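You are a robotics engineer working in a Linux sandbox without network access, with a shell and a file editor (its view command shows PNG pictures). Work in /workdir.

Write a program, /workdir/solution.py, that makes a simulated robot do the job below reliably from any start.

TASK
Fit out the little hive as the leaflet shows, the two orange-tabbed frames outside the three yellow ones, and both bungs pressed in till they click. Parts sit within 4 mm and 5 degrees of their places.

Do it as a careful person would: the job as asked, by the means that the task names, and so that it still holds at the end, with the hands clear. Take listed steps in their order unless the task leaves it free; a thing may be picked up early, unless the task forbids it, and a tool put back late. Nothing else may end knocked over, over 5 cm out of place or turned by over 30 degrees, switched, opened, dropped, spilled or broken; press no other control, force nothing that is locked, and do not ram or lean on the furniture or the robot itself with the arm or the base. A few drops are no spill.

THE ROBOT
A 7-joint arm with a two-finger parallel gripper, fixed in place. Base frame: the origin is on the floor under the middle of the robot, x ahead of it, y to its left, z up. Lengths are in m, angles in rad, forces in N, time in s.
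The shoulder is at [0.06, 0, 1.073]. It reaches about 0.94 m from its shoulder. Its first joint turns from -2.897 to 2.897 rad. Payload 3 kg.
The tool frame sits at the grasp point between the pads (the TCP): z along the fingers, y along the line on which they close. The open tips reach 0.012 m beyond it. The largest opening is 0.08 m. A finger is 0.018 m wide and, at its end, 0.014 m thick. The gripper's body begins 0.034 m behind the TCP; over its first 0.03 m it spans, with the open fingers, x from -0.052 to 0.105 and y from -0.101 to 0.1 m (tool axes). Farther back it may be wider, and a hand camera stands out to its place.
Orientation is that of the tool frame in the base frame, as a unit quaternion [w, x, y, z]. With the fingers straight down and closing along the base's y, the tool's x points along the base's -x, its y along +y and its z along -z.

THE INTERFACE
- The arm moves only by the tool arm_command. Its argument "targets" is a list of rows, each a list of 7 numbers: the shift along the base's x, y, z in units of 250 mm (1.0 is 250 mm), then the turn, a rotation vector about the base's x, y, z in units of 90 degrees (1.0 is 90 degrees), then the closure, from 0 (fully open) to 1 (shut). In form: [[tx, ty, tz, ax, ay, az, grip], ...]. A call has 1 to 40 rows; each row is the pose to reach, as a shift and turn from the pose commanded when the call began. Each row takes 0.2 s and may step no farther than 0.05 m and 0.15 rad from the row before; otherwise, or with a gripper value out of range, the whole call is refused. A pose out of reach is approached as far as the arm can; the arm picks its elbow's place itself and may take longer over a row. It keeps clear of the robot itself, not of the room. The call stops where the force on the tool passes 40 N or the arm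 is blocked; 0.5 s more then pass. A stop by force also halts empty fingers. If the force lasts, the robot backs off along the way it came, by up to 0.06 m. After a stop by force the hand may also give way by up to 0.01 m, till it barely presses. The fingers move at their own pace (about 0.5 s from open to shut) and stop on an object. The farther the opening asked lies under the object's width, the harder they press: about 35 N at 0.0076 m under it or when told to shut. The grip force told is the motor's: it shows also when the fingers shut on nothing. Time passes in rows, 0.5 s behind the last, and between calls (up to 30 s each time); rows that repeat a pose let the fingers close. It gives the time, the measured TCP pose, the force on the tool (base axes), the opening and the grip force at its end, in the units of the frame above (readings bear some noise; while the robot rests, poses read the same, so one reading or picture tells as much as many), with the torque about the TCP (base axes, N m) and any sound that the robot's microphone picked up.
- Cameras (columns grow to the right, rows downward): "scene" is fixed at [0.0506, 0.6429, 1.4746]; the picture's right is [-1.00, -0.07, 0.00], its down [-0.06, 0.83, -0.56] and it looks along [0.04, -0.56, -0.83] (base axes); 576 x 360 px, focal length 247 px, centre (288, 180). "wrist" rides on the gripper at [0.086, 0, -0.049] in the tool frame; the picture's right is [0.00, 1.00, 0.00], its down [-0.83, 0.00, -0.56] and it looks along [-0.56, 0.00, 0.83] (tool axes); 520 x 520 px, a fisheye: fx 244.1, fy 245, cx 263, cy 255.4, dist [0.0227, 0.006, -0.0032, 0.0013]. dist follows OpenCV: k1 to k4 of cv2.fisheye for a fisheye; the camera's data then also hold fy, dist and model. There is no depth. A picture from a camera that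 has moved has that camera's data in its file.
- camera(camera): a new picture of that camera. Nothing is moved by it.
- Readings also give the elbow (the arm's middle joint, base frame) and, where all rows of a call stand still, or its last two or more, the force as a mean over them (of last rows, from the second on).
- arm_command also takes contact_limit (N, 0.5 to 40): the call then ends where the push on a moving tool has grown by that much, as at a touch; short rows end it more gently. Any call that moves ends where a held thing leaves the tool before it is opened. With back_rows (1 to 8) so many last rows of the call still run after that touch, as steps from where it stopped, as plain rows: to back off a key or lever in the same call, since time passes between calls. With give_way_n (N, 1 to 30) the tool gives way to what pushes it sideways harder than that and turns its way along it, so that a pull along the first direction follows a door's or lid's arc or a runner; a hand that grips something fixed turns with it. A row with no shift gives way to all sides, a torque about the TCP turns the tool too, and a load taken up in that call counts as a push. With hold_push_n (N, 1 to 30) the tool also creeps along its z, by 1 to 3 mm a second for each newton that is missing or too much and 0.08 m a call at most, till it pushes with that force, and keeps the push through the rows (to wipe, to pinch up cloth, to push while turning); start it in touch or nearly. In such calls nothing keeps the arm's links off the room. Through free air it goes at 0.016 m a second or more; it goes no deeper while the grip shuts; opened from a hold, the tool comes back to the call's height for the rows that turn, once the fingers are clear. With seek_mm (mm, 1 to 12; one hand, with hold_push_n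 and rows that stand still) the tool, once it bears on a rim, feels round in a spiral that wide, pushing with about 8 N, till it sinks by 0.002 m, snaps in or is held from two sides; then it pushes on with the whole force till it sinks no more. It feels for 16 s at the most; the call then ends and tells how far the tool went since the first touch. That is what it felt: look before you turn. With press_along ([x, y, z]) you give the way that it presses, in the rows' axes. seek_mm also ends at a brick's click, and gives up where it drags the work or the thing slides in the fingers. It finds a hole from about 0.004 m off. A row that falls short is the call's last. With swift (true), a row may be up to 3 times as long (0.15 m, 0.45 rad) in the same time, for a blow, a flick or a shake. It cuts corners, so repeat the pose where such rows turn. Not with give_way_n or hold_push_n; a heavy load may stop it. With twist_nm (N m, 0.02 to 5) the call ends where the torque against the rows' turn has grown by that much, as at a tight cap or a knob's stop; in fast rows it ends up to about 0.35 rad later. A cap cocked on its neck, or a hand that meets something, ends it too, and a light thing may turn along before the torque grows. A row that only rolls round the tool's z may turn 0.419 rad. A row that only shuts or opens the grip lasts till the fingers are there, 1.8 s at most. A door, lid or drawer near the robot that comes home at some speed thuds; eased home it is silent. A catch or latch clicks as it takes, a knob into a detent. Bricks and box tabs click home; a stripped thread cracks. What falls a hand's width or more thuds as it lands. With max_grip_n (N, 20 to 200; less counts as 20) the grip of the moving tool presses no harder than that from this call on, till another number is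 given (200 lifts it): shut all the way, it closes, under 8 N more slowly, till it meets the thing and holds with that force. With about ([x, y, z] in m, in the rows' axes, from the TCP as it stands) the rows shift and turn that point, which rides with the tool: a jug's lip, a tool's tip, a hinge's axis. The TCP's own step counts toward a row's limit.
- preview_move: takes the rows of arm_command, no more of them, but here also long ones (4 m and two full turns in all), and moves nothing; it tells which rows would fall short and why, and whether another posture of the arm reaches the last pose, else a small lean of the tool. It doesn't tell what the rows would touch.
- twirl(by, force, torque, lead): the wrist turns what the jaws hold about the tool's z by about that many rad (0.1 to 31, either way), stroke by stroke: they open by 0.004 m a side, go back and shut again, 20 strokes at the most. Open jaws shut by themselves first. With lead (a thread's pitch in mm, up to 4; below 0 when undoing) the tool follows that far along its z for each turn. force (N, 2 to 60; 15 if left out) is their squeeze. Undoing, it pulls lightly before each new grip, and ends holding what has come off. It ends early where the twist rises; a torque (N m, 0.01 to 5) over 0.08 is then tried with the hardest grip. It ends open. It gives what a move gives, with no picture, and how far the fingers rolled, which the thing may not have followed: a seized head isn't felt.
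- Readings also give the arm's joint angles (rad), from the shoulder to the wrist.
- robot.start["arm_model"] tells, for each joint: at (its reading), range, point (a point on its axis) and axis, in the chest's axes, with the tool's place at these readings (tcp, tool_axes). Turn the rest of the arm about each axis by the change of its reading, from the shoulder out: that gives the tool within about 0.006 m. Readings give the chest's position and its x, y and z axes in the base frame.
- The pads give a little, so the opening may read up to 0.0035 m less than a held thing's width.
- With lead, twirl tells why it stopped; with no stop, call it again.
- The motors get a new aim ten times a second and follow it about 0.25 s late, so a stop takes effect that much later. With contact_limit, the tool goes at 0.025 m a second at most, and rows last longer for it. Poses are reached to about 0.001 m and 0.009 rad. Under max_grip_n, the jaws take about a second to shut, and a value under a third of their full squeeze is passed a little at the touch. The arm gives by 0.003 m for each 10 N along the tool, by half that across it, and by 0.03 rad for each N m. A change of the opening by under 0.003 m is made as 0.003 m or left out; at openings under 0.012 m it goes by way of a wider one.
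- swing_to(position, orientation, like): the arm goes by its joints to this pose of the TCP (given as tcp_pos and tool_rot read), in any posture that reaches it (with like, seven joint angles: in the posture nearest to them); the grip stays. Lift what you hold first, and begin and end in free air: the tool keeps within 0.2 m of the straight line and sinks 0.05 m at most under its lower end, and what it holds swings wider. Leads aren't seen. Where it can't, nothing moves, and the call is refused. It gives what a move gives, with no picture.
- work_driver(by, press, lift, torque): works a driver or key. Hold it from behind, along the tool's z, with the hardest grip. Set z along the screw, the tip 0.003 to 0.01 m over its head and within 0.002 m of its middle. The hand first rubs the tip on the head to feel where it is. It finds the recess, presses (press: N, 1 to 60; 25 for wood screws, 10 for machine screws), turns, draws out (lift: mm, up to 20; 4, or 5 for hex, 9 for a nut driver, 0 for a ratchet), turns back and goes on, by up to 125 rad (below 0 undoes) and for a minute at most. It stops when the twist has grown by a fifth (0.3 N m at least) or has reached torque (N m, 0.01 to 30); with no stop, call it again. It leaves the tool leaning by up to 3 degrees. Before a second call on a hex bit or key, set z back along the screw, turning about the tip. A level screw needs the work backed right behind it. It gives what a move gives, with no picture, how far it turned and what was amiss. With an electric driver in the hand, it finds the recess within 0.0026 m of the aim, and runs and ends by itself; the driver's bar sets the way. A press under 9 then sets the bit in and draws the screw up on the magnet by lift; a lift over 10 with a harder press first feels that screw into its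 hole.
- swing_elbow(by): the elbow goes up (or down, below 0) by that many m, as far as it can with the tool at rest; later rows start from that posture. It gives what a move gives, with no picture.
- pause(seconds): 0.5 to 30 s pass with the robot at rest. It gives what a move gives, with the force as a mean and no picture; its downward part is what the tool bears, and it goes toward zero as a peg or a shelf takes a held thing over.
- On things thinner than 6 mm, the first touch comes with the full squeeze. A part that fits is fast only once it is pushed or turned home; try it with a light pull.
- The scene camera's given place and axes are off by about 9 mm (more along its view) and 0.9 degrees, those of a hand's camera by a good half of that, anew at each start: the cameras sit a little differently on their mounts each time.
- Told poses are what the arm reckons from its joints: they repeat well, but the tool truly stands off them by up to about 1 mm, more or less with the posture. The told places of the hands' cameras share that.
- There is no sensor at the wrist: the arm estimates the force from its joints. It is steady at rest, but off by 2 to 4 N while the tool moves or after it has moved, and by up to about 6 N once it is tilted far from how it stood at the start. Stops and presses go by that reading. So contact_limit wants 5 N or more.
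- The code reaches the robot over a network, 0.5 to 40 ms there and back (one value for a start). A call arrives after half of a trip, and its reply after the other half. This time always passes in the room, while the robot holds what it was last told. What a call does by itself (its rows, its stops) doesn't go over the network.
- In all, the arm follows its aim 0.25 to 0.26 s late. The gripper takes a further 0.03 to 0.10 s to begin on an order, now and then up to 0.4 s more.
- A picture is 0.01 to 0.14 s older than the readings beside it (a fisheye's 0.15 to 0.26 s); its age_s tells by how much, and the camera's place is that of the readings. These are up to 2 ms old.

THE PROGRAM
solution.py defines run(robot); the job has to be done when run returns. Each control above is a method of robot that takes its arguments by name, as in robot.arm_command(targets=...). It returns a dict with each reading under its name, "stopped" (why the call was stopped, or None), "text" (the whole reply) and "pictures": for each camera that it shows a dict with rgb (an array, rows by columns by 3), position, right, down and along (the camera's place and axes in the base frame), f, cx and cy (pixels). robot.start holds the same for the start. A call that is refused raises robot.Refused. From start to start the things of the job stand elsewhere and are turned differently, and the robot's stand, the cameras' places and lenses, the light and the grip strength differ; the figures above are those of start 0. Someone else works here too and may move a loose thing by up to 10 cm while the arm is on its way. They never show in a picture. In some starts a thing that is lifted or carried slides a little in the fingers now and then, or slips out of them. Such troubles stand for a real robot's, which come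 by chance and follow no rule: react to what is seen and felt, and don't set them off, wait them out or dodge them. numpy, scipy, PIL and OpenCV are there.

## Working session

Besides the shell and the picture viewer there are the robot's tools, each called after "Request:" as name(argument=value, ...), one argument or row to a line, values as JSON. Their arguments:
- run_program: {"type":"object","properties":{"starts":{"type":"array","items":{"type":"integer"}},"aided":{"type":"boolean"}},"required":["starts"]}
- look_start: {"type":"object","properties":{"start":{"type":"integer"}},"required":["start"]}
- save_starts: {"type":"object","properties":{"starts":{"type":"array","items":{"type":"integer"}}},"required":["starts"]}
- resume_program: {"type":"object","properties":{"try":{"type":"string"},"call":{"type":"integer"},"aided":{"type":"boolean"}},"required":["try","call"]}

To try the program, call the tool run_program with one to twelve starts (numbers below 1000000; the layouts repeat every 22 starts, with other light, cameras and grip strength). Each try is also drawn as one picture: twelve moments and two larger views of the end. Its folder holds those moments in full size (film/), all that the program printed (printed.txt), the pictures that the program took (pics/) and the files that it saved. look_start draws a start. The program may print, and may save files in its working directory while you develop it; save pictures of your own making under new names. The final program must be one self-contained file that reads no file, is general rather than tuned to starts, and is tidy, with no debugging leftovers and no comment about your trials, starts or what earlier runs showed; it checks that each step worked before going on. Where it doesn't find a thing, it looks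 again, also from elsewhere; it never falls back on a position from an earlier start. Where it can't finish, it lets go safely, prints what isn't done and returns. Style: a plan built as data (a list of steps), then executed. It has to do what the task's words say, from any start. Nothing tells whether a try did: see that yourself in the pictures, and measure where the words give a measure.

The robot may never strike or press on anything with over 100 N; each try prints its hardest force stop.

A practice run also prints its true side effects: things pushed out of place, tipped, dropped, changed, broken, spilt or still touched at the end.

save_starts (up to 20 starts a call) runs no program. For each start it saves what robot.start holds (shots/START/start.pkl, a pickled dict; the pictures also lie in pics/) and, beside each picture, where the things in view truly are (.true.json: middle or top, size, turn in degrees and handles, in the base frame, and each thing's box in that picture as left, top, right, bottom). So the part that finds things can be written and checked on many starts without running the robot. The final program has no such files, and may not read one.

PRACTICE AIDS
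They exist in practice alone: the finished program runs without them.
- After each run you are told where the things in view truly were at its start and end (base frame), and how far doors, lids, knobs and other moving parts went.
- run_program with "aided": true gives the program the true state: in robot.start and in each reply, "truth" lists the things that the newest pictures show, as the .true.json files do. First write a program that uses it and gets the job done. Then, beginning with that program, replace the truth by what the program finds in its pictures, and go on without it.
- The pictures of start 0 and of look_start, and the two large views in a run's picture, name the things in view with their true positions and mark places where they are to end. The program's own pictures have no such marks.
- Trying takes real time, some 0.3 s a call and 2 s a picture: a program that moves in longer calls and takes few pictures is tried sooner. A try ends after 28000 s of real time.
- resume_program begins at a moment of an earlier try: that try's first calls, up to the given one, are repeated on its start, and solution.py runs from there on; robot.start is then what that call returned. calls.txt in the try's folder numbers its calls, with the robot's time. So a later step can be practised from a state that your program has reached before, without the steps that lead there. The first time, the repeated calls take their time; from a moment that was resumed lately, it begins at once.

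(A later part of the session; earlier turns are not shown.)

```bash
cd /workdir && ls -la . src dev && wc -l src/* && cat src/a_geometry.py src/b_models.py
```

```text
.:
total 80
drwxr-xr-x  8 agent agent  4096 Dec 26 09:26 .
drwxr-xr-x 22 root  root   4096 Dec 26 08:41 ..
drwxr-xr-x  2 agent agent  4096 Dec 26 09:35 dev
drwxr-xr-x  2 agent agent  4096 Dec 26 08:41 pics
drwxr-xr-x 29 agent agent  4096 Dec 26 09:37 runs
drwxr-xr-x 28 agent agent  4096 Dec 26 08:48 shots
-rw-r--r--  1 agent agent 48017 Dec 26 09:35 solution.py
drwxr-xr-x  2 agent agent  4096 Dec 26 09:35 src
drwxr-xr-x  3 agent agent  4096 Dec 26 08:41 start0

dev:
total 8904
drwxr-xr-x 2 agent agent    4096 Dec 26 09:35 .
drwxr-xr-x 8 agent agent    4096 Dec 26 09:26 ..
-rw-r--r-- 1 agent agent    2252 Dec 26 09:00 ba.py
-rw-r--r-- 1 agent agent    1108 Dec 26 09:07 base.py
-rw-r--r-- 1 agent agent     401 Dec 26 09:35 build.py
-rw-r--r-- 1 agent agent     176 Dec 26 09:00 cal006.npy
-rw-r--r-- 1 agent agent    2160 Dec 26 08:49 geo.py
-rw-r--r-- 1 agent agent    1541 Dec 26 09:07 kin.py
-rw-r--r-- 1 agent agent     835 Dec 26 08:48 lay.py
-rw-r--r-- 1 agent agent    4801 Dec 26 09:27 lib.py
-rw-r--r-- 1 agent agent 3230707 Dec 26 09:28 m.png
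-rw-r--r-- 1 agent agent 5806505 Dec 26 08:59 m2.png
-rw-r--r-- 1 agent agent    1796 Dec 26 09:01 meas.py
-rw-r--r-- 1 agent agent     563 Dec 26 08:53 mont.py
-rw-r--r-- 1 agent agent    3160 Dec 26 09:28 mounts.pkl
-rw-r--r-- 1 agent agent    1912 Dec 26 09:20 survey_old.py
-rw-r--r-- 1 agent agent     872 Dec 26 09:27 t_cal.py
-rw-r--r-- 1 agent agent    2004 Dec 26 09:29 t_col.py
-rw-r--r-- 1 agent agent    1285 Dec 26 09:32 t_find.py
-rw-r--r-- 1 agent agent    1282 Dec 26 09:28 t_mod.py

src:
total 64
drwxr-xr-x 2 agent agent  4096 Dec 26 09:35 .
drwxr-xr-x 8 agent agent  4096 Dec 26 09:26 ..
-rw-r--r-- 1 agent agent  7096 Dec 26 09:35 a_geometry.py
-rw-r--r-- 1 agent agent  7425 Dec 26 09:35 b_models.py
-rw-r--r-- 1 agent agent 12510 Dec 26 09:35 c_vision.py
-rw-r--r-- 1 agent agent  5798 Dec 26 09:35 d_search.py
-rw-r--r-- 1 agent agent  7122 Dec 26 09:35 e_arm.py
-rw-r--r-- 1 agent agent  7951 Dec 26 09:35 f_bench.py
  170 src/a_geometry.py
  140 src/b_models.py
  244 src/c_vision.py
  106 src/d_search.py
  143 src/e_arm.py
  170 src/f_bench.py
  973 total
"""Fit out the little hive as its leaflet shows.

The hand camera is calibrated on the spot, and every thing is found by fitting
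a model of its edges to the pictures.  Grips are chosen by checking reach and
clearance against those models.  The job itself is the list PLAN near the end.
"""
import itertools
from dataclasses import dataclass, field

import cv2
import numpy as np
from scipy.optimize import least_squares
from scipy.spatial import ConvexHull, cKDTree
from scipy.spatial.transform import Rotation

MM = 0.001
DEG = np.pi / 180
def log(*a): print(*[np.round(x, 2) if isinstance(x, (float, np.floating, np.ndarray)) else x for x in a], flush=True) #DEV


# ---------------------------------------------------------------- poses

def shift(x=0.0, y=0.0, z=0.0):
    pose = np.eye(4)
    pose[:3, 3] = x, y, z
    return pose


def turn(x=0.0, y=0.0, z=0.0):
    """The pose that turns by this rotation vector."""
    pose = np.eye(4)
    pose[:3, :3] = cv2.Rodrigues(np.array([x, y, z], float))[0]
    return pose


def inv(pose):
    out = np.eye(4)
    out[:3, :3] = pose[:3, :3].T
    out[:3, 3] = -pose[:3, 3] @ pose[:3, :3]
    return out


def apply(pose, points):
    return points @ pose[:3, :3].T + pose[:3, 3]


def rotvec(pose):
    return Rotation.from_matrix(pose[:3, :3]).as_rotvec()


def heading(pose, axis=0):
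    return np.arctan2(pose[1, axis], pose[0, axis])


def wrap(angle):
    return (angle + np.pi) % (2 * np.pi) - np.pi


def unit(vectors):
    return vectors / (np.linalg.norm(vectors, axis=-1, keepdims=True) + 1e-12)


def apart(a, b):
    """Distance and angle between two poses."""
    return np.linalg.norm(a[:3, 3] - b[:3, 3]), np.linalg.norm(rotvec(inv(a) @ b))


# ---------------------------------------------------------------- shapes

def box(colour, x, y, z):
    """A convex piece.  Sizes are in mm; a single number is a half width."""
    spans = [(-s, s) if np.isscalar(s) else s for s in (x, y, z)]
    return colour, np.array(list(itertools.product(*spans)), float)


def prism(colour, axis, span, outline):
    """An outline in the other two axes, drawn out along one axis."""
    return colour, np.array([np.insert(np.array(p, float), axis, s) for s in span for p in outline])


def rod(colour, radius, z, x=0.0, bevel=0.0):
    rings = {(radius - bevel, z[0]), (radius, z[0] + bevel), (radius, z[1] - bevel), (radius - bevel, z[1])}
    return colour, np.array([(x + r * np.cos(a), r * np.sin(a), h)
                             for r, h in sorted(rings) for a in np.arange(24) * 15 * DEG])


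def mirrored(axis, *pieces):
    sign = np.where(np.arange(3) == axis, -1, 1)
    return [*pieces, *[(colour, corners * sign) for colour, corners in pieces]]


class Shape:
    """A rigid thing made of convex pieces, with points along its edges and on its faces."""

    def __init__(self, pieces, pitch=3.0):
        self.colours = np.array([colour for colour, _ in pieces])
        self.pieces = [corners * MM for _, corners in pieces]
        self.corners = np.vstack(self.pieces)
        self.low, self.high = self.corners.min(0), self.corners.max(0)
        self.middle = (self.low + self.high) / 2
        self.radius = np.linalg.norm(self.corners - self.middle, axis=1).max()
        hulls = [ConvexHull(corners) for corners in self.pieces]
        planes = [np.unique(hull.equations.round(7), axis=0) for hull in hulls]
        self.planes = np.vstack(planes)
        self.first = np.cumsum([0] + [len(p) for p in planes[:-1]])
        self._sample_edges(hulls, pitch * MM)
        self._sample_faces(hulls, pitch * MM)

    def _sample_edges(self, hulls, pitch):
        rows = []
        for owner, hull in enumerate(hulls):
            for i, j in ((i, j) for i, near in enumerate(hull.neighbors) for j in near if j > i):
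                one, two = hull.equations[i, :3], hull.equations[j, :3]
                if one @ two < 0.9999:
                    a, b = hull.points[np.intersect1d(hull.simplices[i], hull.simplices[j])]
                    count = max(1, round(np.linalg.norm(b - a) / pitch))
                    rows += [np.r_[a + (b - a) * (k + 0.5) / count, unit(b - a), one, two, owner]
                             for k in range(count)]
        rows = np.array(rows)
        points, one, two = rows[:, :3], rows[:, 6:9], rows[:, 9:12]
        own = self.colours[rows[:, 12].astype(int)]
        beyond = [self.colour_at(points + 0.15 * MM * way) for way in (one - two, two - one, one + two)]
        seam = ((beyond[0] == own) & (beyond[1] == "") | (beyond[1] == own) & (beyond[0] == "")) & (beyond[2] == "")
        buried = (beyond[0] != "") & (beyond[1] != "") & (beyond[2] != "")
        keep = ~seam & ~buried
        self.edge, self.tangent, self.one, self.two = points[keep], rows[keep, 3:6], one[keep], two[keep]
        self.smooth = (self.one * self.two).sum(1) > 0.95
        self.outline = np.vstack([self.corners, self.edge])

    def _sample_faces(self, hulls, pitch):
        random = np.random.default_rng(0)
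        points, normals, colours = [], [], []
        for colour, hull in zip(self.colours, hulls):
            for (a, b, c), plane in zip(hull.points[hull.simplices], hull.equations):
                area = np.linalg.norm(np.cross(b - a, c - a)) / 2
                weights = random.dirichlet((1.5, 1.5, 1.5), int(area / (1.6 * pitch) ** 2 + random.random()))
                points += list(weights @ (a, b, c))
                normals += [plane[:3]] * len(weights)
                colours += [colour] * len(weights)
        points, normals = np.array(points), np.array(normals)
        keep = self.distance(points + 0.15 * MM * normals) > 0
        self.face, self.normal, self.face_colour = points[keep], normals[keep], np.array(colours)[keep]

    def _gaps(self, points):
        return np.maximum.reduceat(points @ self.planes[:, :3].T + self.planes[:, 3], self.first, axis=1)

    def distance(self, points):
        """How far the points lie outside, at the least; below zero inside."""
        return self._gaps(points).min(1)

    def colour_at(self, points):
        gaps = self._gaps(points)
        return np.where(gaps.min(1) < 0, self.colours[gaps.argmin(1)], "")

    def hides(self, eye, points, grow=-0.05 * MM):
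        """Which of the points can't be seen from the eye."""
        rays = points - eye
        nearest = np.clip(rays @ (self.middle - eye) / (rays * rays).sum(1), 0, 1)
        close = np.linalg.norm(eye + nearest[:, None] * rays - self.middle, axis=1) < self.radius + grow + MM
        hidden = np.zeros(len(points), bool)
        if close.any():
            outside = (self.planes[:, :3] @ eye + self.planes[:, 3] - grow).astype(np.float32)
            rate = (rays[close] @ self.planes[:, :3].T + 1e-12).astype(np.float32)
            crossing = -outside / rate
            enters = np.maximum.reduceat(np.where(rate < 0, crossing, 0), self.first, axis=1)
            leaves = np.minimum.reduceat(np.where(rate > 0, crossing, 1), self.first, axis=1)
            hidden[close] = (np.maximum(enters, 0) < np.minimum(leaves, 1)).any(1)
        return hidden


# ---------------------------------------------------------------- the hand and the kit

PALM = Shape([
    ("hand", np.array([(a * x, b * y, z) for x, y, z in ((18, 96, -34), (22, 101, -42), (32, 101, -106))
                       for a in (-1, 1) for b in (-1, 1)], float)),
    box("hand", (-53, -20), 18, (-82, -45.5)),
    prism("hand", 1, (-14, 14), [(86, -47), (106, -59), (94, -79), (28, -106), (25, -90)]),
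    prism("hand", 2, (-150, -106), [(-48, 48), (20, 102), (48, 48), (48, -48), (-50, -85), (-85, -50)]),
    box("hand", 62, 62, (-270, -150))], pitch=6)
FINGER = Shape([
    box("hand", 9, (0, 14), (-6, 12)),
    prism("hand", 0, (-10.5, 10.5), [(3, -6), (14, -6), (26, -22), (26, -34), (3, -34)])], pitch=3)

SPACERS = ((-110, -104), (-82, -75), (-53, -46), (-24, -17), (5, 12), (34, 41), (55, 60), (106, 110))
FRONT_PIECES = [box("wood", 45, (-102, -70), (2, 14)), box("white", (-93, -67), (-70.5, -70), (52, 80))]
HIVE_FRONT = Shape(FRONT_PIECES)
HIVE_BLOCK = Shape([box("blue", 123, 69, (0, 130))], pitch=20)
HIVE = Shape([
    box("wood", 124, 70, (0, 14)), *FRONT_PIECES,
    *mirrored(0, box("blue", (118, 124), 70, (14, 131)), box("wood", (110, 118), 64, (14, 122)),
              box("metal", (26.5, 33), (-75.5, -70), (14, 50)),
              box("metal", (20, 33), (-78.5, -75.5), (14, 46))),
    *mirrored(1, box("blue", 118, (64, 70), (14, 131)), box("wood", 110, (59, 64), (14, 122)),
              box("wood", 110, (50, 59), (14, 94)),
              *[prism("wood", 1, (50, 59), [(a, 94), (a, 101), ((a + b) / 2, 105.5), (b, 101), (b, 94)])
                for a, b in SPACERS])], pitch=4)


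def frame_shape(tab):
    return Shape([box("wood", 10, 58, (70, 80)), box(tab, 5, 15, (80, 94)),
                  *mirrored(1, box("wood", 8, (41, 49), (0, 70))), box("wood", 8, 41, (0, 6)),
                  box("wax", 2, 41, (6, 70))])


GRID = Shape([box("grey", 6, 58, (76, 86)), box("grey", 5, 15, (86, 100)), box("grid", 2.5, 49, (0, 76))])
FEEDER = Shape([
    box("green", 19, 44, (0, 3)),
    *mirrored(0, box("green", (19, 22), 47, (0, 38))),
    *mirrored(1, box("green", 19, (44, 47), (0, 38)), box("green", 22, (47, 58), (27, 38)),
              box("green", 12, (44, 50), (38, 52)))])
FLOAT = Shape([box("cork", 17, 42, (0, 12)), rod("cork", 6, (10, 46), bevel=1.2)], pitch=2.5)
GATE = Shape([
    box("gold", 25.5, (-4, 0), (9, 50)),
    *[box("gold", (x - 2.5, x + 2.5), (-4, 0), (0, 9)) for x in (-23, -11.5, 0, 11.5, 23)],
    box("gold", 7.5, (-24, -4), (36, 50)), box("gold", 7.5, (-24, -14), (50, 66))], pitch=2)
CROWN = Shape([box("pine", 117, 63, (0, 8)), rod("cork", 12, (6, 29), bevel=2),
               *[rod("hole", 11, (7.9, 8.2), x) for x in (-70, 70)]], pitch=4)
BUNG = Shape([rod("red", 10, (0, 7)), rod("red", 15, (7, 23), bevel=1.6)], pitch=2)
ROOF = Shape([
    *mirrored(0, box("blue", (126, 132), 78, (0, 30))), *mirrored(1, box("blue", 126, (72, 78), (0, 30))),
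    prism("blue", 0, (-132, 132), [(-78, 30), (78, 30), (0, 51)]),
    *mirrored(1, prism("slate", 0, (-135, 135), [(0, 52), (0, 55), (85, 32.5), (85, 29.5)])),
    box("cork", 60, 7, (53, 74))], pitch=4)
RACK = Shape([
    *mirrored(1, box("dark", 64, (112, 120), (0, 86))),
    *mirrored(0, box("dark", (60, 64), 112, (63, 86)), box("dark", (51, 60), 112, (63, 80)),
              *[box("dark", (51, 60), (y - 4, y + 4), (80, 86)) for y in range(-76, 77, 38)])], pitch=4)
HOLDER = Shape([box("dark", 16, 35, (0, 6)), *mirrored(0, box("dark", (2.75, 12), 35, (6, 26)))], pitch=2.5)


def resting(shape, *turned):
    """The pose in which the shape, turned so, stands on the level z = 0 with its middle over the origin."""
    pose = turn(*(np.array(turned or (0, 0, 0)) * DEG))
    middle = apply(pose, shape.middle)
    return shift(-middle[0], -middle[1], -apply(pose, shape.corners)[:, 2].min()) @ pose


@dataclass
class Grip:
    """Where the tool is in a thing's frame, how wide the thing is there, and how little the grip is liked."""
    pose: np.ndarray
    width: float
    cost: float


def pinch(centre, azimuth, width, cost=0.0, backs=(0, 3), leans=range(-180, 180, 15)):
    """The grips that close on this spot along a level line: from all round that line, camera to either side."""
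    line = shift(*np.array(centre) * MM) @ turn(z=(azimuth - 90) * DEG)
    return [Grip(line @ turn(y=np.pi + lean * DEG) @ turn(z=side) @ shift(z=-back * MM), width * MM, cost + 0.06 * back)
            for lean in leans for side in (0, np.pi) for back in backs]


@dataclass
class Kind:
    """A sort of thing.

    colours: what it is told by.  rests: how it usually stands.  fallen: how else it may lie.
    twins: the turns that leave it looking the same.
    """
    shape: Shape
    colours: tuple
    rests: list
    grips: list = field(default_factory=list)
    fallen: list = field(default_factory=list)
    twins: list = field(default_factory=lambda: [np.eye(4), turn(z=np.pi)])
    round: bool = False

    def same(self, a, b, distance, angle):
        """Whether two poses are alike, twins aside."""
        if np.linalg.norm(apply(a, self.shape.middle) - apply(b, self.shape.middle)) > distance:
            return False
        if self.round:
            return a[:3, 2] @ b[:3, 2] > np.cos(angle)
        return any(np.trace(a[:3, :3].T @ (b @ twin)[:3, :3]) > 1 + 2 * np.cos(angle) for twin in self.twins)


def frame_kind(shape, colours):
    top = shape.high[2] / MM
    return Kind(shape, colours, [shift(z=(104 - top) * MM)], pinch((0, 0, top - 1.3), 90, 30),
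                [resting(shape, 0, 90, 0)])


KINDS = {
    "hive": Kind(HIVE, ("blue",), [resting(HIVE)], twins=[np.eye(4)],
                 grips=[g for y in (-64.5, 64.5) for g in pinch((0, y, 120), 90, 11, 0, (0,), (-15, 0, 15))]),
    "rack": Kind(RACK, ("dark",), [resting(RACK)]),
    "holder": Kind(HOLDER, ("dark",), [resting(HOLDER)]),
    "orange frame": frame_kind(frame_shape("orange"), ("orange", "wood")),
    "yellow frame": frame_kind(frame_shape("yellow"), ("yellow", "wood")),
    "grid": frame_kind(GRID, ("grey",)),
    "feeder": Kind(FEEDER, ("green",), [resting(FEEDER)],
                   pinch((0, 47, 51), 0, 24) + pinch((0, -47, 51), 0, 24) + pinch((0, 0, 28), 0, 44),
                   [resting(FEEDER, 0, 90, 0), resting(FEEDER, 180, 0, 0)]),
    "float": Kind(FLOAT, ("cork",), [resting(FLOAT)],
                  [g for azimuth in (0, 45, 90, 135) for g in pinch((0, 0, 39), azimuth, 12, 0.2 * (azimuth != 90))],
                  [resting(FLOAT, 0, 90, 0), resting(FLOAT, 0, 108, 0)]),
    "gate": Kind(GATE, ("gold",), [resting(GATE, a, 0, 0) for a in (90, 61, -90)], twins=[np.eye(4)],
                 grips=pinch((0, -19, 62), 0, 15, 0, (0, 3, 6), range(-50, 100, 5)) + pinch((0, -2, 40), 0, 51)),
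    "crown board": Kind(CROWN, ("pine",), [resting(CROWN)],
                        [g for azimuth in (0, 45, 90, 135)
                         for g in pinch((0, 0, 22), azimuth, 24, 0.3 * (azimuth != 0), leans=range(-45, 46, 15))]),
    "bung": Kind(BUNG, ("red",), [resting(BUNG)], pinch((0, 0, 17), 0, 30, 0, (0, 3.5)),
                 [resting(BUNG, 90, 0, 0), resting(BUNG, 180, 0, 0)],
                 [turn(z=a * DEG) for a in range(0, 180, 15)], round=True),
    "roof": Kind(ROOF, ("slate", "cork"), [resting(ROOF)],
                 [g for x in (0, -25, 25, -48, 48)
                  for g in pinch((x, 0, 68), 90, 14, abs(x) / 50, (0, 3), range(-40, 41, 10))]),
}
```

```bash
cd /workdir && cat src/c_vision.py src/d_search.py
```

```text
# ---------------------------------------------------------------- pictures

def hand_parts(tool, opening):
    return [(PALM, tool), (FINGER, tool @ shift(y=opening / 2)),
            (FINGER, tool @ turn(z=np.pi) @ shift(y=opening / 2))]


class View:
    """A picture of the hand camera, with the state of the hand when it was taken."""

    def __init__(self, picture, tool, opening, mount):
        self.rgb = np.asarray(picture["rgb"], np.uint8)
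        self.image = cv2.GaussianBlur(self.rgb.astype(np.float32), (0, 0), 0.6)
        self.focal = np.array([picture["f"], picture["fy"]])
        self.centre = np.array([picture["cx"], picture["cy"]])
        self.bend = np.r_[picture["dist"][::-1], 1.0]
        self.told = shift(*picture["position"])
        axes = np.array([picture["right"], picture["down"], picture["along"]]).T
        self.told[:3, :3] = Rotation.from_matrix(axes).as_matrix()
        self.tool, self.opening = tool, opening
        self.likeness = {}
        self.set_mount(mount)

    def set_mount(self, mount):
        self.pose = self.told @ shift(*mount[3:]) @ turn(*mount[:3])
        self.eye = self.pose[:3, 3]

    def pixels(self, points):
        local = (points - self.eye) @ self.pose[:3, :3]
        off = np.hypot(local[..., 0], local[..., 1]) + 1e-12
        angle = np.arctan2(off, local[..., 2])
        return local[..., :2] * (angle * np.polyval(self.bend, angle ** 2) / off)[..., None] * self.focal + self.centre

    def rays(self, pixels):
        flat = (pixels - self.centre) / self.focal
        angle = bent = np.linalg.norm(flat, axis=-1, keepdims=True)
        for _ in range(6):
            angle = bent / np.polyval(self.bend, angle ** 2)
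        return np.concatenate([unit(flat) * np.sin(angle), np.cos(angle)], -1) @ self.pose[:3, :3].T

    def on_level(self, pixels, height):
        rays = self.rays(pixels)
        return self.eye + rays * ((height - self.eye[2]) / np.minimum(rays[..., 2:], -1e-6))

    def shows(self, points, others=()):
        """Which points are in the picture and hidden neither by the hand nor by the other things."""
        pixels = self.pixels(points)
        size = np.array(self.rgb.shape[1::-1])
        seen = (np.abs(pixels - size / 2) < size / 2 - 6).all(1)
        seen &= np.linalg.norm((pixels - self.centre) / self.focal, axis=1) < 1.1
        _, *fingers = hand_parts(self.tool, self.opening)
        screens = [(*finger, 1.5 * MM) for finger in fingers] + [(*other, 0.5 * MM) for other in others]
        for shape, pose, grow in screens:
            back = inv(pose)
            seen[seen] = ~shape.hides(apply(back, self.eye), apply(back, points[seen]), grow)
        local, eye = apply(inv(self.tool), points), apply(inv(self.tool), self.eye)
        behind = local[:, 2] - eye[2] < (local[:, 0] - eye[0]) * (-32 * MM - eye[2]) / (20 * MM - eye[0])
        return seen & ~behind

    def sample(self, pixels, image=None):
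        pixels = pixels.astype(np.float32)
        return cv2.remap(self.image if image is None else image, pixels[..., 0], pixels[..., 1],
                         cv2.INTER_LINEAR, borderMode=cv2.BORDER_REPLICATE)


def visible_edges(shape, pose, view, others=()):
    """Indices of the shape's edge points that should show as edges in the view."""
    eye = apply(inv(pose), view.eye)
    sight = unit(eye - shape.edge)
    one, two = (sight * shape.one).sum(1), (sight * shape.two).sum(1)
    able = np.where(shape.smooth, one * two <= 0, np.maximum(one, two) > 0.02)
    index = np.flatnonzero(able & (np.abs((sight * shape.tangent).sum(1)) < 0.97))
    index = index[view.shows(apply(pose, shape.edge[index]), others)]
    return index[~shape.hides(eye, shape.edge[index] + 0.5 * MM * sight[index])]


class Edges:
    """What a view shows across each visible edge point of a thing, up to `reach` pixels to either side."""
    STEP = 0.5

    def __init__(self, shape, pose, view, others, reach):
        self.index = visible_edges(shape, pose, view, others)
        self.view, self.reach = view, reach
        self.points = apply(pose, shape.edge[self.index])
        pixels = view.pixels(self.points)
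        slope = np.stack([view.pixels(self.points + 0.1 * MM * e) - pixels for e in np.eye(3)], -1) / (0.1 * MM)
        along = unit(np.einsum("nij,nj->ni", slope, shape.tangent[self.index] @ pose[:3, :3].T))
        across = along[:, ::-1] * (1, -1)
        self.rate = np.einsum("ni,nij->nj", across, slope)
        self.offsets = np.arange(-reach, reach + 0.1, self.STEP)
        self.strength = self.peak = self.place = np.zeros((len(pixels), len(self.offsets)))
        if not len(pixels):
            return
        wider = np.arange(-reach - 1.5, reach + 1.6, self.STEP)
        line = pixels[:, None] + wider[:, None] * across[:, None]
        colour = sum(view.sample(line + k * along[:, None]) for k in (-1.2, 0, 1.2)) / 3
        step = np.linalg.norm(colour[:, 4:] - colour[:, :-4], axis=2)
        before, here, after = step[:, :-2], step[:, 1:-1], step[:, 2:]
        faint = 7 + 0.09 * colour[:, 3:-3].mean(2)
        self.strength = here ** 2 / (here ** 2 + faint ** 2)
        self.peak = self.strength * ((here >= before) & (here > after))
        nudge = (after - before) / np.maximum(4 * here - 2 * before - 2 * after, 1e-3)
        self.place = self.offsets + self.STEP * np.clip(nudge, -0.5, 0.5)

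    def jacobian(self, frame):
        """Pixels across the edge for each small turn and shift of the thing in this frame."""
        return np.c_[np.cross(self.points - frame[:3, 3], self.rate) @ frame[:3, :3], self.rate @ frame[:3, :3]]

    def match(self, expected, width):
        """For each point, the picture's edge nearest to the expected offset, and a weight for it."""
        weights = self.peak * np.exp(-0.5 * ((self.place - expected[:, None]) / width) ** 2)
        best = np.arange(len(weights)), weights.argmax(1)
        return self.place[best], weights[best]

    def votes(self, expected, width):
        """For each column of expected offsets, how well the picture's edges agree with it."""
        near = np.exp(-0.5 * ((self.offsets[:, None] - self.offsets) / width) ** 2)
        merit = np.minimum(self.peak ** 2 @ near, np.max(self.peak ** 2, axis=1, keepdims=True))
        merit[:, [0, -1]] = merit.mean(1, keepdims=True)
        bins = np.clip((expected + self.reach) / self.STEP + 0.5, 0, len(self.offsets) - 1).astype(int)
        return np.take_along_axis(merit, bins, 1).sum(0)


def settle(edges, jacobians, start, widths):
    """Robust least squares on matched edges; the unknowns are scaled to a spread of one."""
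    answer = np.zeros(len(start))
    for width in widths:
        normal, right = np.eye(len(start)) * 2.0, -2.0 * start
        for seen, jacobian in zip(edges, jacobians):
            offset, weight = seen.match(jacobian @ answer, width)
            normal += jacobian.T * weight @ jacobian
            right += jacobian.T * weight @ offset
        answer = np.linalg.solve(normal, right)
    return answer


def fit(shape, pose, views, frame, spread, others=(), rounds=3):
    """Move the pose till the shape's edges lie on the views' edges.

    `spread` tells how far off it may be, as turns about and shifts along the frame's axes.
    Returns the pose and the share of its visible edges that are there.
    """
    spread = np.asarray(spread, float)
    scale = np.diag(spread)[:, spread > 0]
    total = np.zeros(scale.shape[1])
    random = np.random.default_rng(1)

    def moved(by):
        step = scale @ by
        return frame @ shift(*step[3:]) @ turn(*step[:3]) @ inv(frame) @ pose

    for search in (1.0, 0.3, 0, 0)[-rounds - 1:]:
        nearest = min(np.linalg.norm(view.eye - apply(pose, shape.middle)) for view in views)
        sway = np.linalg.norm(spread[3:]) + np.linalg.norm(spread[:3]) * shape.radius
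        reach = int(np.clip(1.3 * search * sway * 245 / nearest, 4, 30))
        edges = [Edges(shape, moved(total), view, others, reach) for view in views]
        edges = [seen for seen in edges if len(seen.index)]
        if sum(len(seen.index) for seen in edges) < 12:
            return pose, 0.0
        jacobians = [seen.jacobian(frame) @ scale for seen in edges]
        if search:
            best = np.zeros(len(total))
            for size in search * np.array([1, 0.4, 0.15]):
                tries = best + size * np.r_[[0 * best], random.uniform(-1.6, 1.6, (700, len(best)))]
                width = max(0.9, 0.22 * reach * size / search)
                votes = sum(seen.votes(j @ tries.T, width) for seen, j in zip(edges, jacobians))
                best = tries[np.argmax(votes * np.exp(-0.02 * ((total + tries) ** 2).sum(1)))]
            total = total + best
        else:
            step = settle(edges, jacobians, total, (1.5, 1.2, 1.0, 0.8, 0.8))
            total = total + step
    found = np.concatenate([seen.match(j @ step, 1.0)[1] for seen, j in zip(edges, jacobians)])
    return moved(total), found.mean()


def fit_standing(shape, pose, views, others=(), off=8 * MM, askew=5 * DEG):
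    """The fit of a thing that rests on something level."""
    return fit(shape, pose, views, shift(*apply(pose, shape.middle)), (0, 0, askew, off, off, 0), others)


def mount_from_features(views):
    """How the camera sits on the hand, from spots that show in more than one view."""
    sift, matcher = cv2.SIFT_create(1200, contrastThreshold=0.012), cv2.BFMatcher()
    spots = []
    for view in views:
        keys, codes = sift.detectAndCompute(cv2.cvtColor(view.rgb, cv2.COLOR_RGB2GRAY), None)
        rays = view.rays(np.array([key.pt for key in keys]) - 0.25)
        clear = view.shows(view.eye + 0.3 * rays)
        spots.append((rays[clear] @ view.pose[:3, :3], codes[clear]))
    pairs = []
    for i, j in itertools.combinations(range(len(views)), 2):
        if 0.03 < np.linalg.norm(views[i].eye - views[j].eye) < 0.4:
            pairs += [(i, j, *spots[i][0][a.queryIdx], *spots[j][0][a.trainIdx])
                      for a, b in matcher.knnMatch(spots[i][1], spots[j][1], k=2) if a.distance < 0.7 * b.distance]
    pairs = np.array(pairs).reshape(-1, 8)
    told = np.array([view.told for view in views])

    def misfit(mount, some):
        poses = told @ shift(*mount[3:]) @ turn(*mount[:3])
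        one, two = poses[some[:, 0].astype(int)], poses[some[:, 1].astype(int)]
        a = np.einsum("nij,nj->ni", one[:, :3, :3], some[:, 2:5])
        b = np.einsum("nij,nj->ni", two[:, :3, :3], some[:, 5:8])
        base = unit(one[:, :3, 3] - two[:, :3, 3])
        across = np.cross(base, a), np.cross(base, b)
        return 245 * (across[0] * b).sum(1) / np.sqrt((across[0] ** 2 + across[1] ** 2).sum(1))

    mount = np.zeros(6)
    for width in (5, 2, 1, 0.5):
        good = pairs[np.abs(misfit(mount, pairs)) < 4 * width]
        mount = least_squares(lambda m: np.r_[misfit(m, good), m / 0.02], mount,
                              loss="cauchy", f_scale=width, x_scale=0.01).x
    return mount


def mount_from_edges(views, mount, standing):
    """Refine the mount together with the table's height and the poses of things that stand on it.

    `standing` is a list of (shape, pose).  Returns the mount and the new poses.
    """
    poses = [pose for _, pose in standing]
    mount_spread = np.array([0.005] * 3 + [2 * MM] * 3)
    spread = np.array([0, 0, 0.02, 2 * MM, 2 * MM, 2 * MM])
    for widths in ((2.5, 2, 1.5), (1.2, 1, 0.8, 0.8)):
        edges, jacobians = [], []
        for k, (shape, _) in enumerate(standing):
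            others = [(standing[n][0], poses[n]) for n in range(len(poses)) if n != k]
            for view in views:
                seen = Edges(shape, poses[k], view, others, 5)
                own = seen.jacobian(shift(*poses[k][:3, 3])) * spread
                jacobian = np.zeros((len(own), 7 + 3 * len(poses)))
                jacobian[:, :6] = -seen.jacobian(view.pose) * mount_spread
                jacobian[:, [7 + 3 * k, 8 + 3 * k, 9 + 3 * k, 6]] = own[:, 2:]
                edges.append(seen)
                jacobians.append(jacobian)
        step = settle(edges, jacobians, np.zeros(7 + 3 * len(poses)), widths)
        mount = mount + step[:6] * mount_spread
        for view in views:
            view.set_mount(mount)
        for k, pose in enumerate(poses):
            yaw, x, y, z = step[[7 + 3 * k, 8 + 3 * k, 9 + 3 * k, 6]] * spread[2:]
            poses[k] = shift(*(pose[:3, 3] + (x, y, z))) @ turn(z=yaw) @ shift(*-pose[:3, 3]) @ pose
    return mount, poses


# ---------------------------------------------------------------- finding things

# log(red/green), log(blue/green) and log(green), each against the table's; then how much they vary.
TINTS = {
    "table": (0.0, 0.0, -0.1, 0.035, 0.035, 0.4),
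    "blue": (-0.37, 0.29, 0.3, 0.09, 0.07, 0.45),
    "green": (-0.42, -0.2, -0.6, 0.13, 0.14, 0.7),
    "red": (0.76, 0.05, -0.4, 0.17, 0.08, 0.45),
    "orange": (0.5, -0.29, -0.1, 0.11, 0.1, 0.45),
    "yellow": (0.0, -0.52, 0.55, 0.06, 0.12, 0.35),
    "gold": (0.17, -0.47, 0.05, 0.1, 0.12, 0.5),
    "cork": (0.13, -0.22, 0.35, 0.06, 0.06, 0.35),
    "pine": (0.0, -0.12, 0.78, 0.045, 0.055, 0.18),
    "wood": (0.06, -0.16, 0.3, 0.065, 0.07, 0.55),
    "slate": (-0.1, 0.1, 0.38, 0.04, 0.05, 0.22),
    "grey": (-0.1, 0.07, 0.4, 0.05, 0.08, 0.4),
    "white": (-0.11, 0.12, 0.9, 0.05, 0.07, 0.25),
    "dark": (-0.17, 0.06, -0.6, 0.06, 0.06, 0.5),
}


def likeness(view, colour, table_rgb):
    """For each pixel, how much it looks like that material: 0 to 1."""
    if colour not in view.likeness:
        logs = np.log((view.image / table_rgb + 0.05) / 1.05).astype(np.float32)
        tint = np.dstack([logs[..., 0] - logs[..., 1], logs[..., 2] - logs[..., 1], logs[..., 1]])
        own, table = ((((tint - TINTS[c][:3]) / TINTS[c][3:]) ** 2).sum(2) for c in (colour, "table"))
        near = 1 / (1 + (own / 7) ** 3)
        view.likeness[colour] = (near * np.clip(0.5 + (table - own) / 4, 0, 1)).astype(np.float32)
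    return view.likeness[colour]


def colour_share(shape, pose, views, table_rgb, others=(), only=None):
    """How much of the thing's visible surface has the colour that it should have."""
    values = []
    for view in views:
        eye = apply(inv(pose), view.eye)
        sight = unit(eye - shape.face)
        index = np.flatnonzero(((sight * shape.normal).sum(1) > 0.3) & np.isin(shape.face_colour, only or list(TINTS)))
        index = index[::1 + len(index) // 400]
        index = index[view.shows(apply(pose, shape.face[index]), others)]
        index = index[~shape.hides(eye, shape.face[index] + 0.5 * MM * sight[index])]
        for colour in set(shape.face_colour[index]):
            pixels = view.pixels(apply(pose, shape.face[index[shape.face_colour[index] == colour]]))
            values += list(view.sample(pixels[None], likeness(view, colour, table_rgb))[0])
    return np.sum(values) / (len(values) + 3)


def stencil(shape, rest, colours):
    """Points of the resting thing that show from above, and points beside it: (place, colour, weight)."""
    random = np.random.default_rng(2)
    above = apply(inv(rest), np.array([0, 0, 50.0]))
    top = np.flatnonzero((shape.normal @ rest[2, :3] > 0.6) & np.isin(shape.face_colour, colours))
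    top = top[~shape.hides(above, shape.face[top] + 0.5 * MM * rest[2, :3])]
    marks = []
    for colour in set(shape.face_colour[top]):
        points = apply(rest, shape.face[top[shape.face_colour[top] == colour]])
        inside = points[random.permutation(len(points))[:60]]
        angles = random.uniform(0, 2 * np.pi, 1500)
        beside = points[random.integers(len(points), size=1500)] + 12 * MM * np.c_[np.cos(angles), np.sin(angles), 0 * angles]
        beside = beside[cKDTree(points[:, :2]).query(beside[:, :2])[0] > 7 * MM][:60]
        marks += [(p, colour, 1 / len(inside)) for p in inside] + [(p, colour, -0.7 / len(beside)) for p in beside]
    count = len(set(shape.face_colour[top]))
    return [(p, colour, weight / count) for p, colour, weight in marks]


def likely_poses(kind, rests, views, table, table_rgb, area, others, count):
    """The resting poses within the area (low and high corner) that the colours speak for most."""
    cell, layer = 4 * MM, 7 * MM
    rim = int(kind.shape.radius / cell) + 6
    xs, ys = (np.arange(low - rim * cell, high + rim * cell, cell) for low, high in zip(*area))
    floor = np.stack(np.meshgrid(xs, ys, [0.0], indexing="ij"), -1).reshape(-1, 3)
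    maps = {}

    def votes(colour, level):
        if (colour, level) not in maps:
            points = floor + (0, 0, table + level * layer)
            total, weight = np.zeros(len(points)), np.full(len(points), 0.3)
            for view in views:
                near = np.minimum((0.35 / np.linalg.norm(points - view.eye, axis=1)) ** 2, 2) * view.shows(points, others)
                pixels = view.pixels(points).reshape(len(xs), len(ys), 2)
                total += near * view.sample(pixels, likeness(view, colour, table_rgb)).ravel()
                weight += near
            maps[colour, level] = (total / weight).reshape(len(xs), len(ys)).astype(np.float32)
        return maps[colour, level]

    peaks = []
    for rest in rests:
        marks = stencil(kind.shape, rest, kind.colours)
        round_ = kind.round and abs(rest[2, 2]) > 0.99
        for yaw in [0.0] if round_ else np.arange(0, 2 * np.pi, min(12 * DEG, 7 * MM / kind.shape.radius)):
            score = np.zeros((len(xs) - 2 * rim, len(ys) - 2 * rim), np.float32)
            places = apply(turn(z=yaw), np.array([mark[0] for mark in marks]))
            for (x, y, z), (_, colour, weight) in zip(places, marks):
                i, j = rim + round(x / cell), rim + round(y / cell)
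                score += np.float32(weight) * votes(colour, round(z / layer))[i:i + len(score), j:j + score.shape[1]]
            best = (score >= cv2.dilate(score, np.ones((7, 7)))) & (score > 0.12)
            peaks += [(score[i, j], shift(xs[i + rim], ys[j + rim], table) @ turn(z=yaw) @ rest)
                      for i, j in np.argwhere(best)]
    poses = []
    for _, pose in sorted(peaks, key=lambda peak: -peak[0])[:400]:
        if len(poses) < count and not any(kind.same(pose, other, 15 * MM, 20 * DEG) for other in poses):
            poses.append(pose)
    return poses
```

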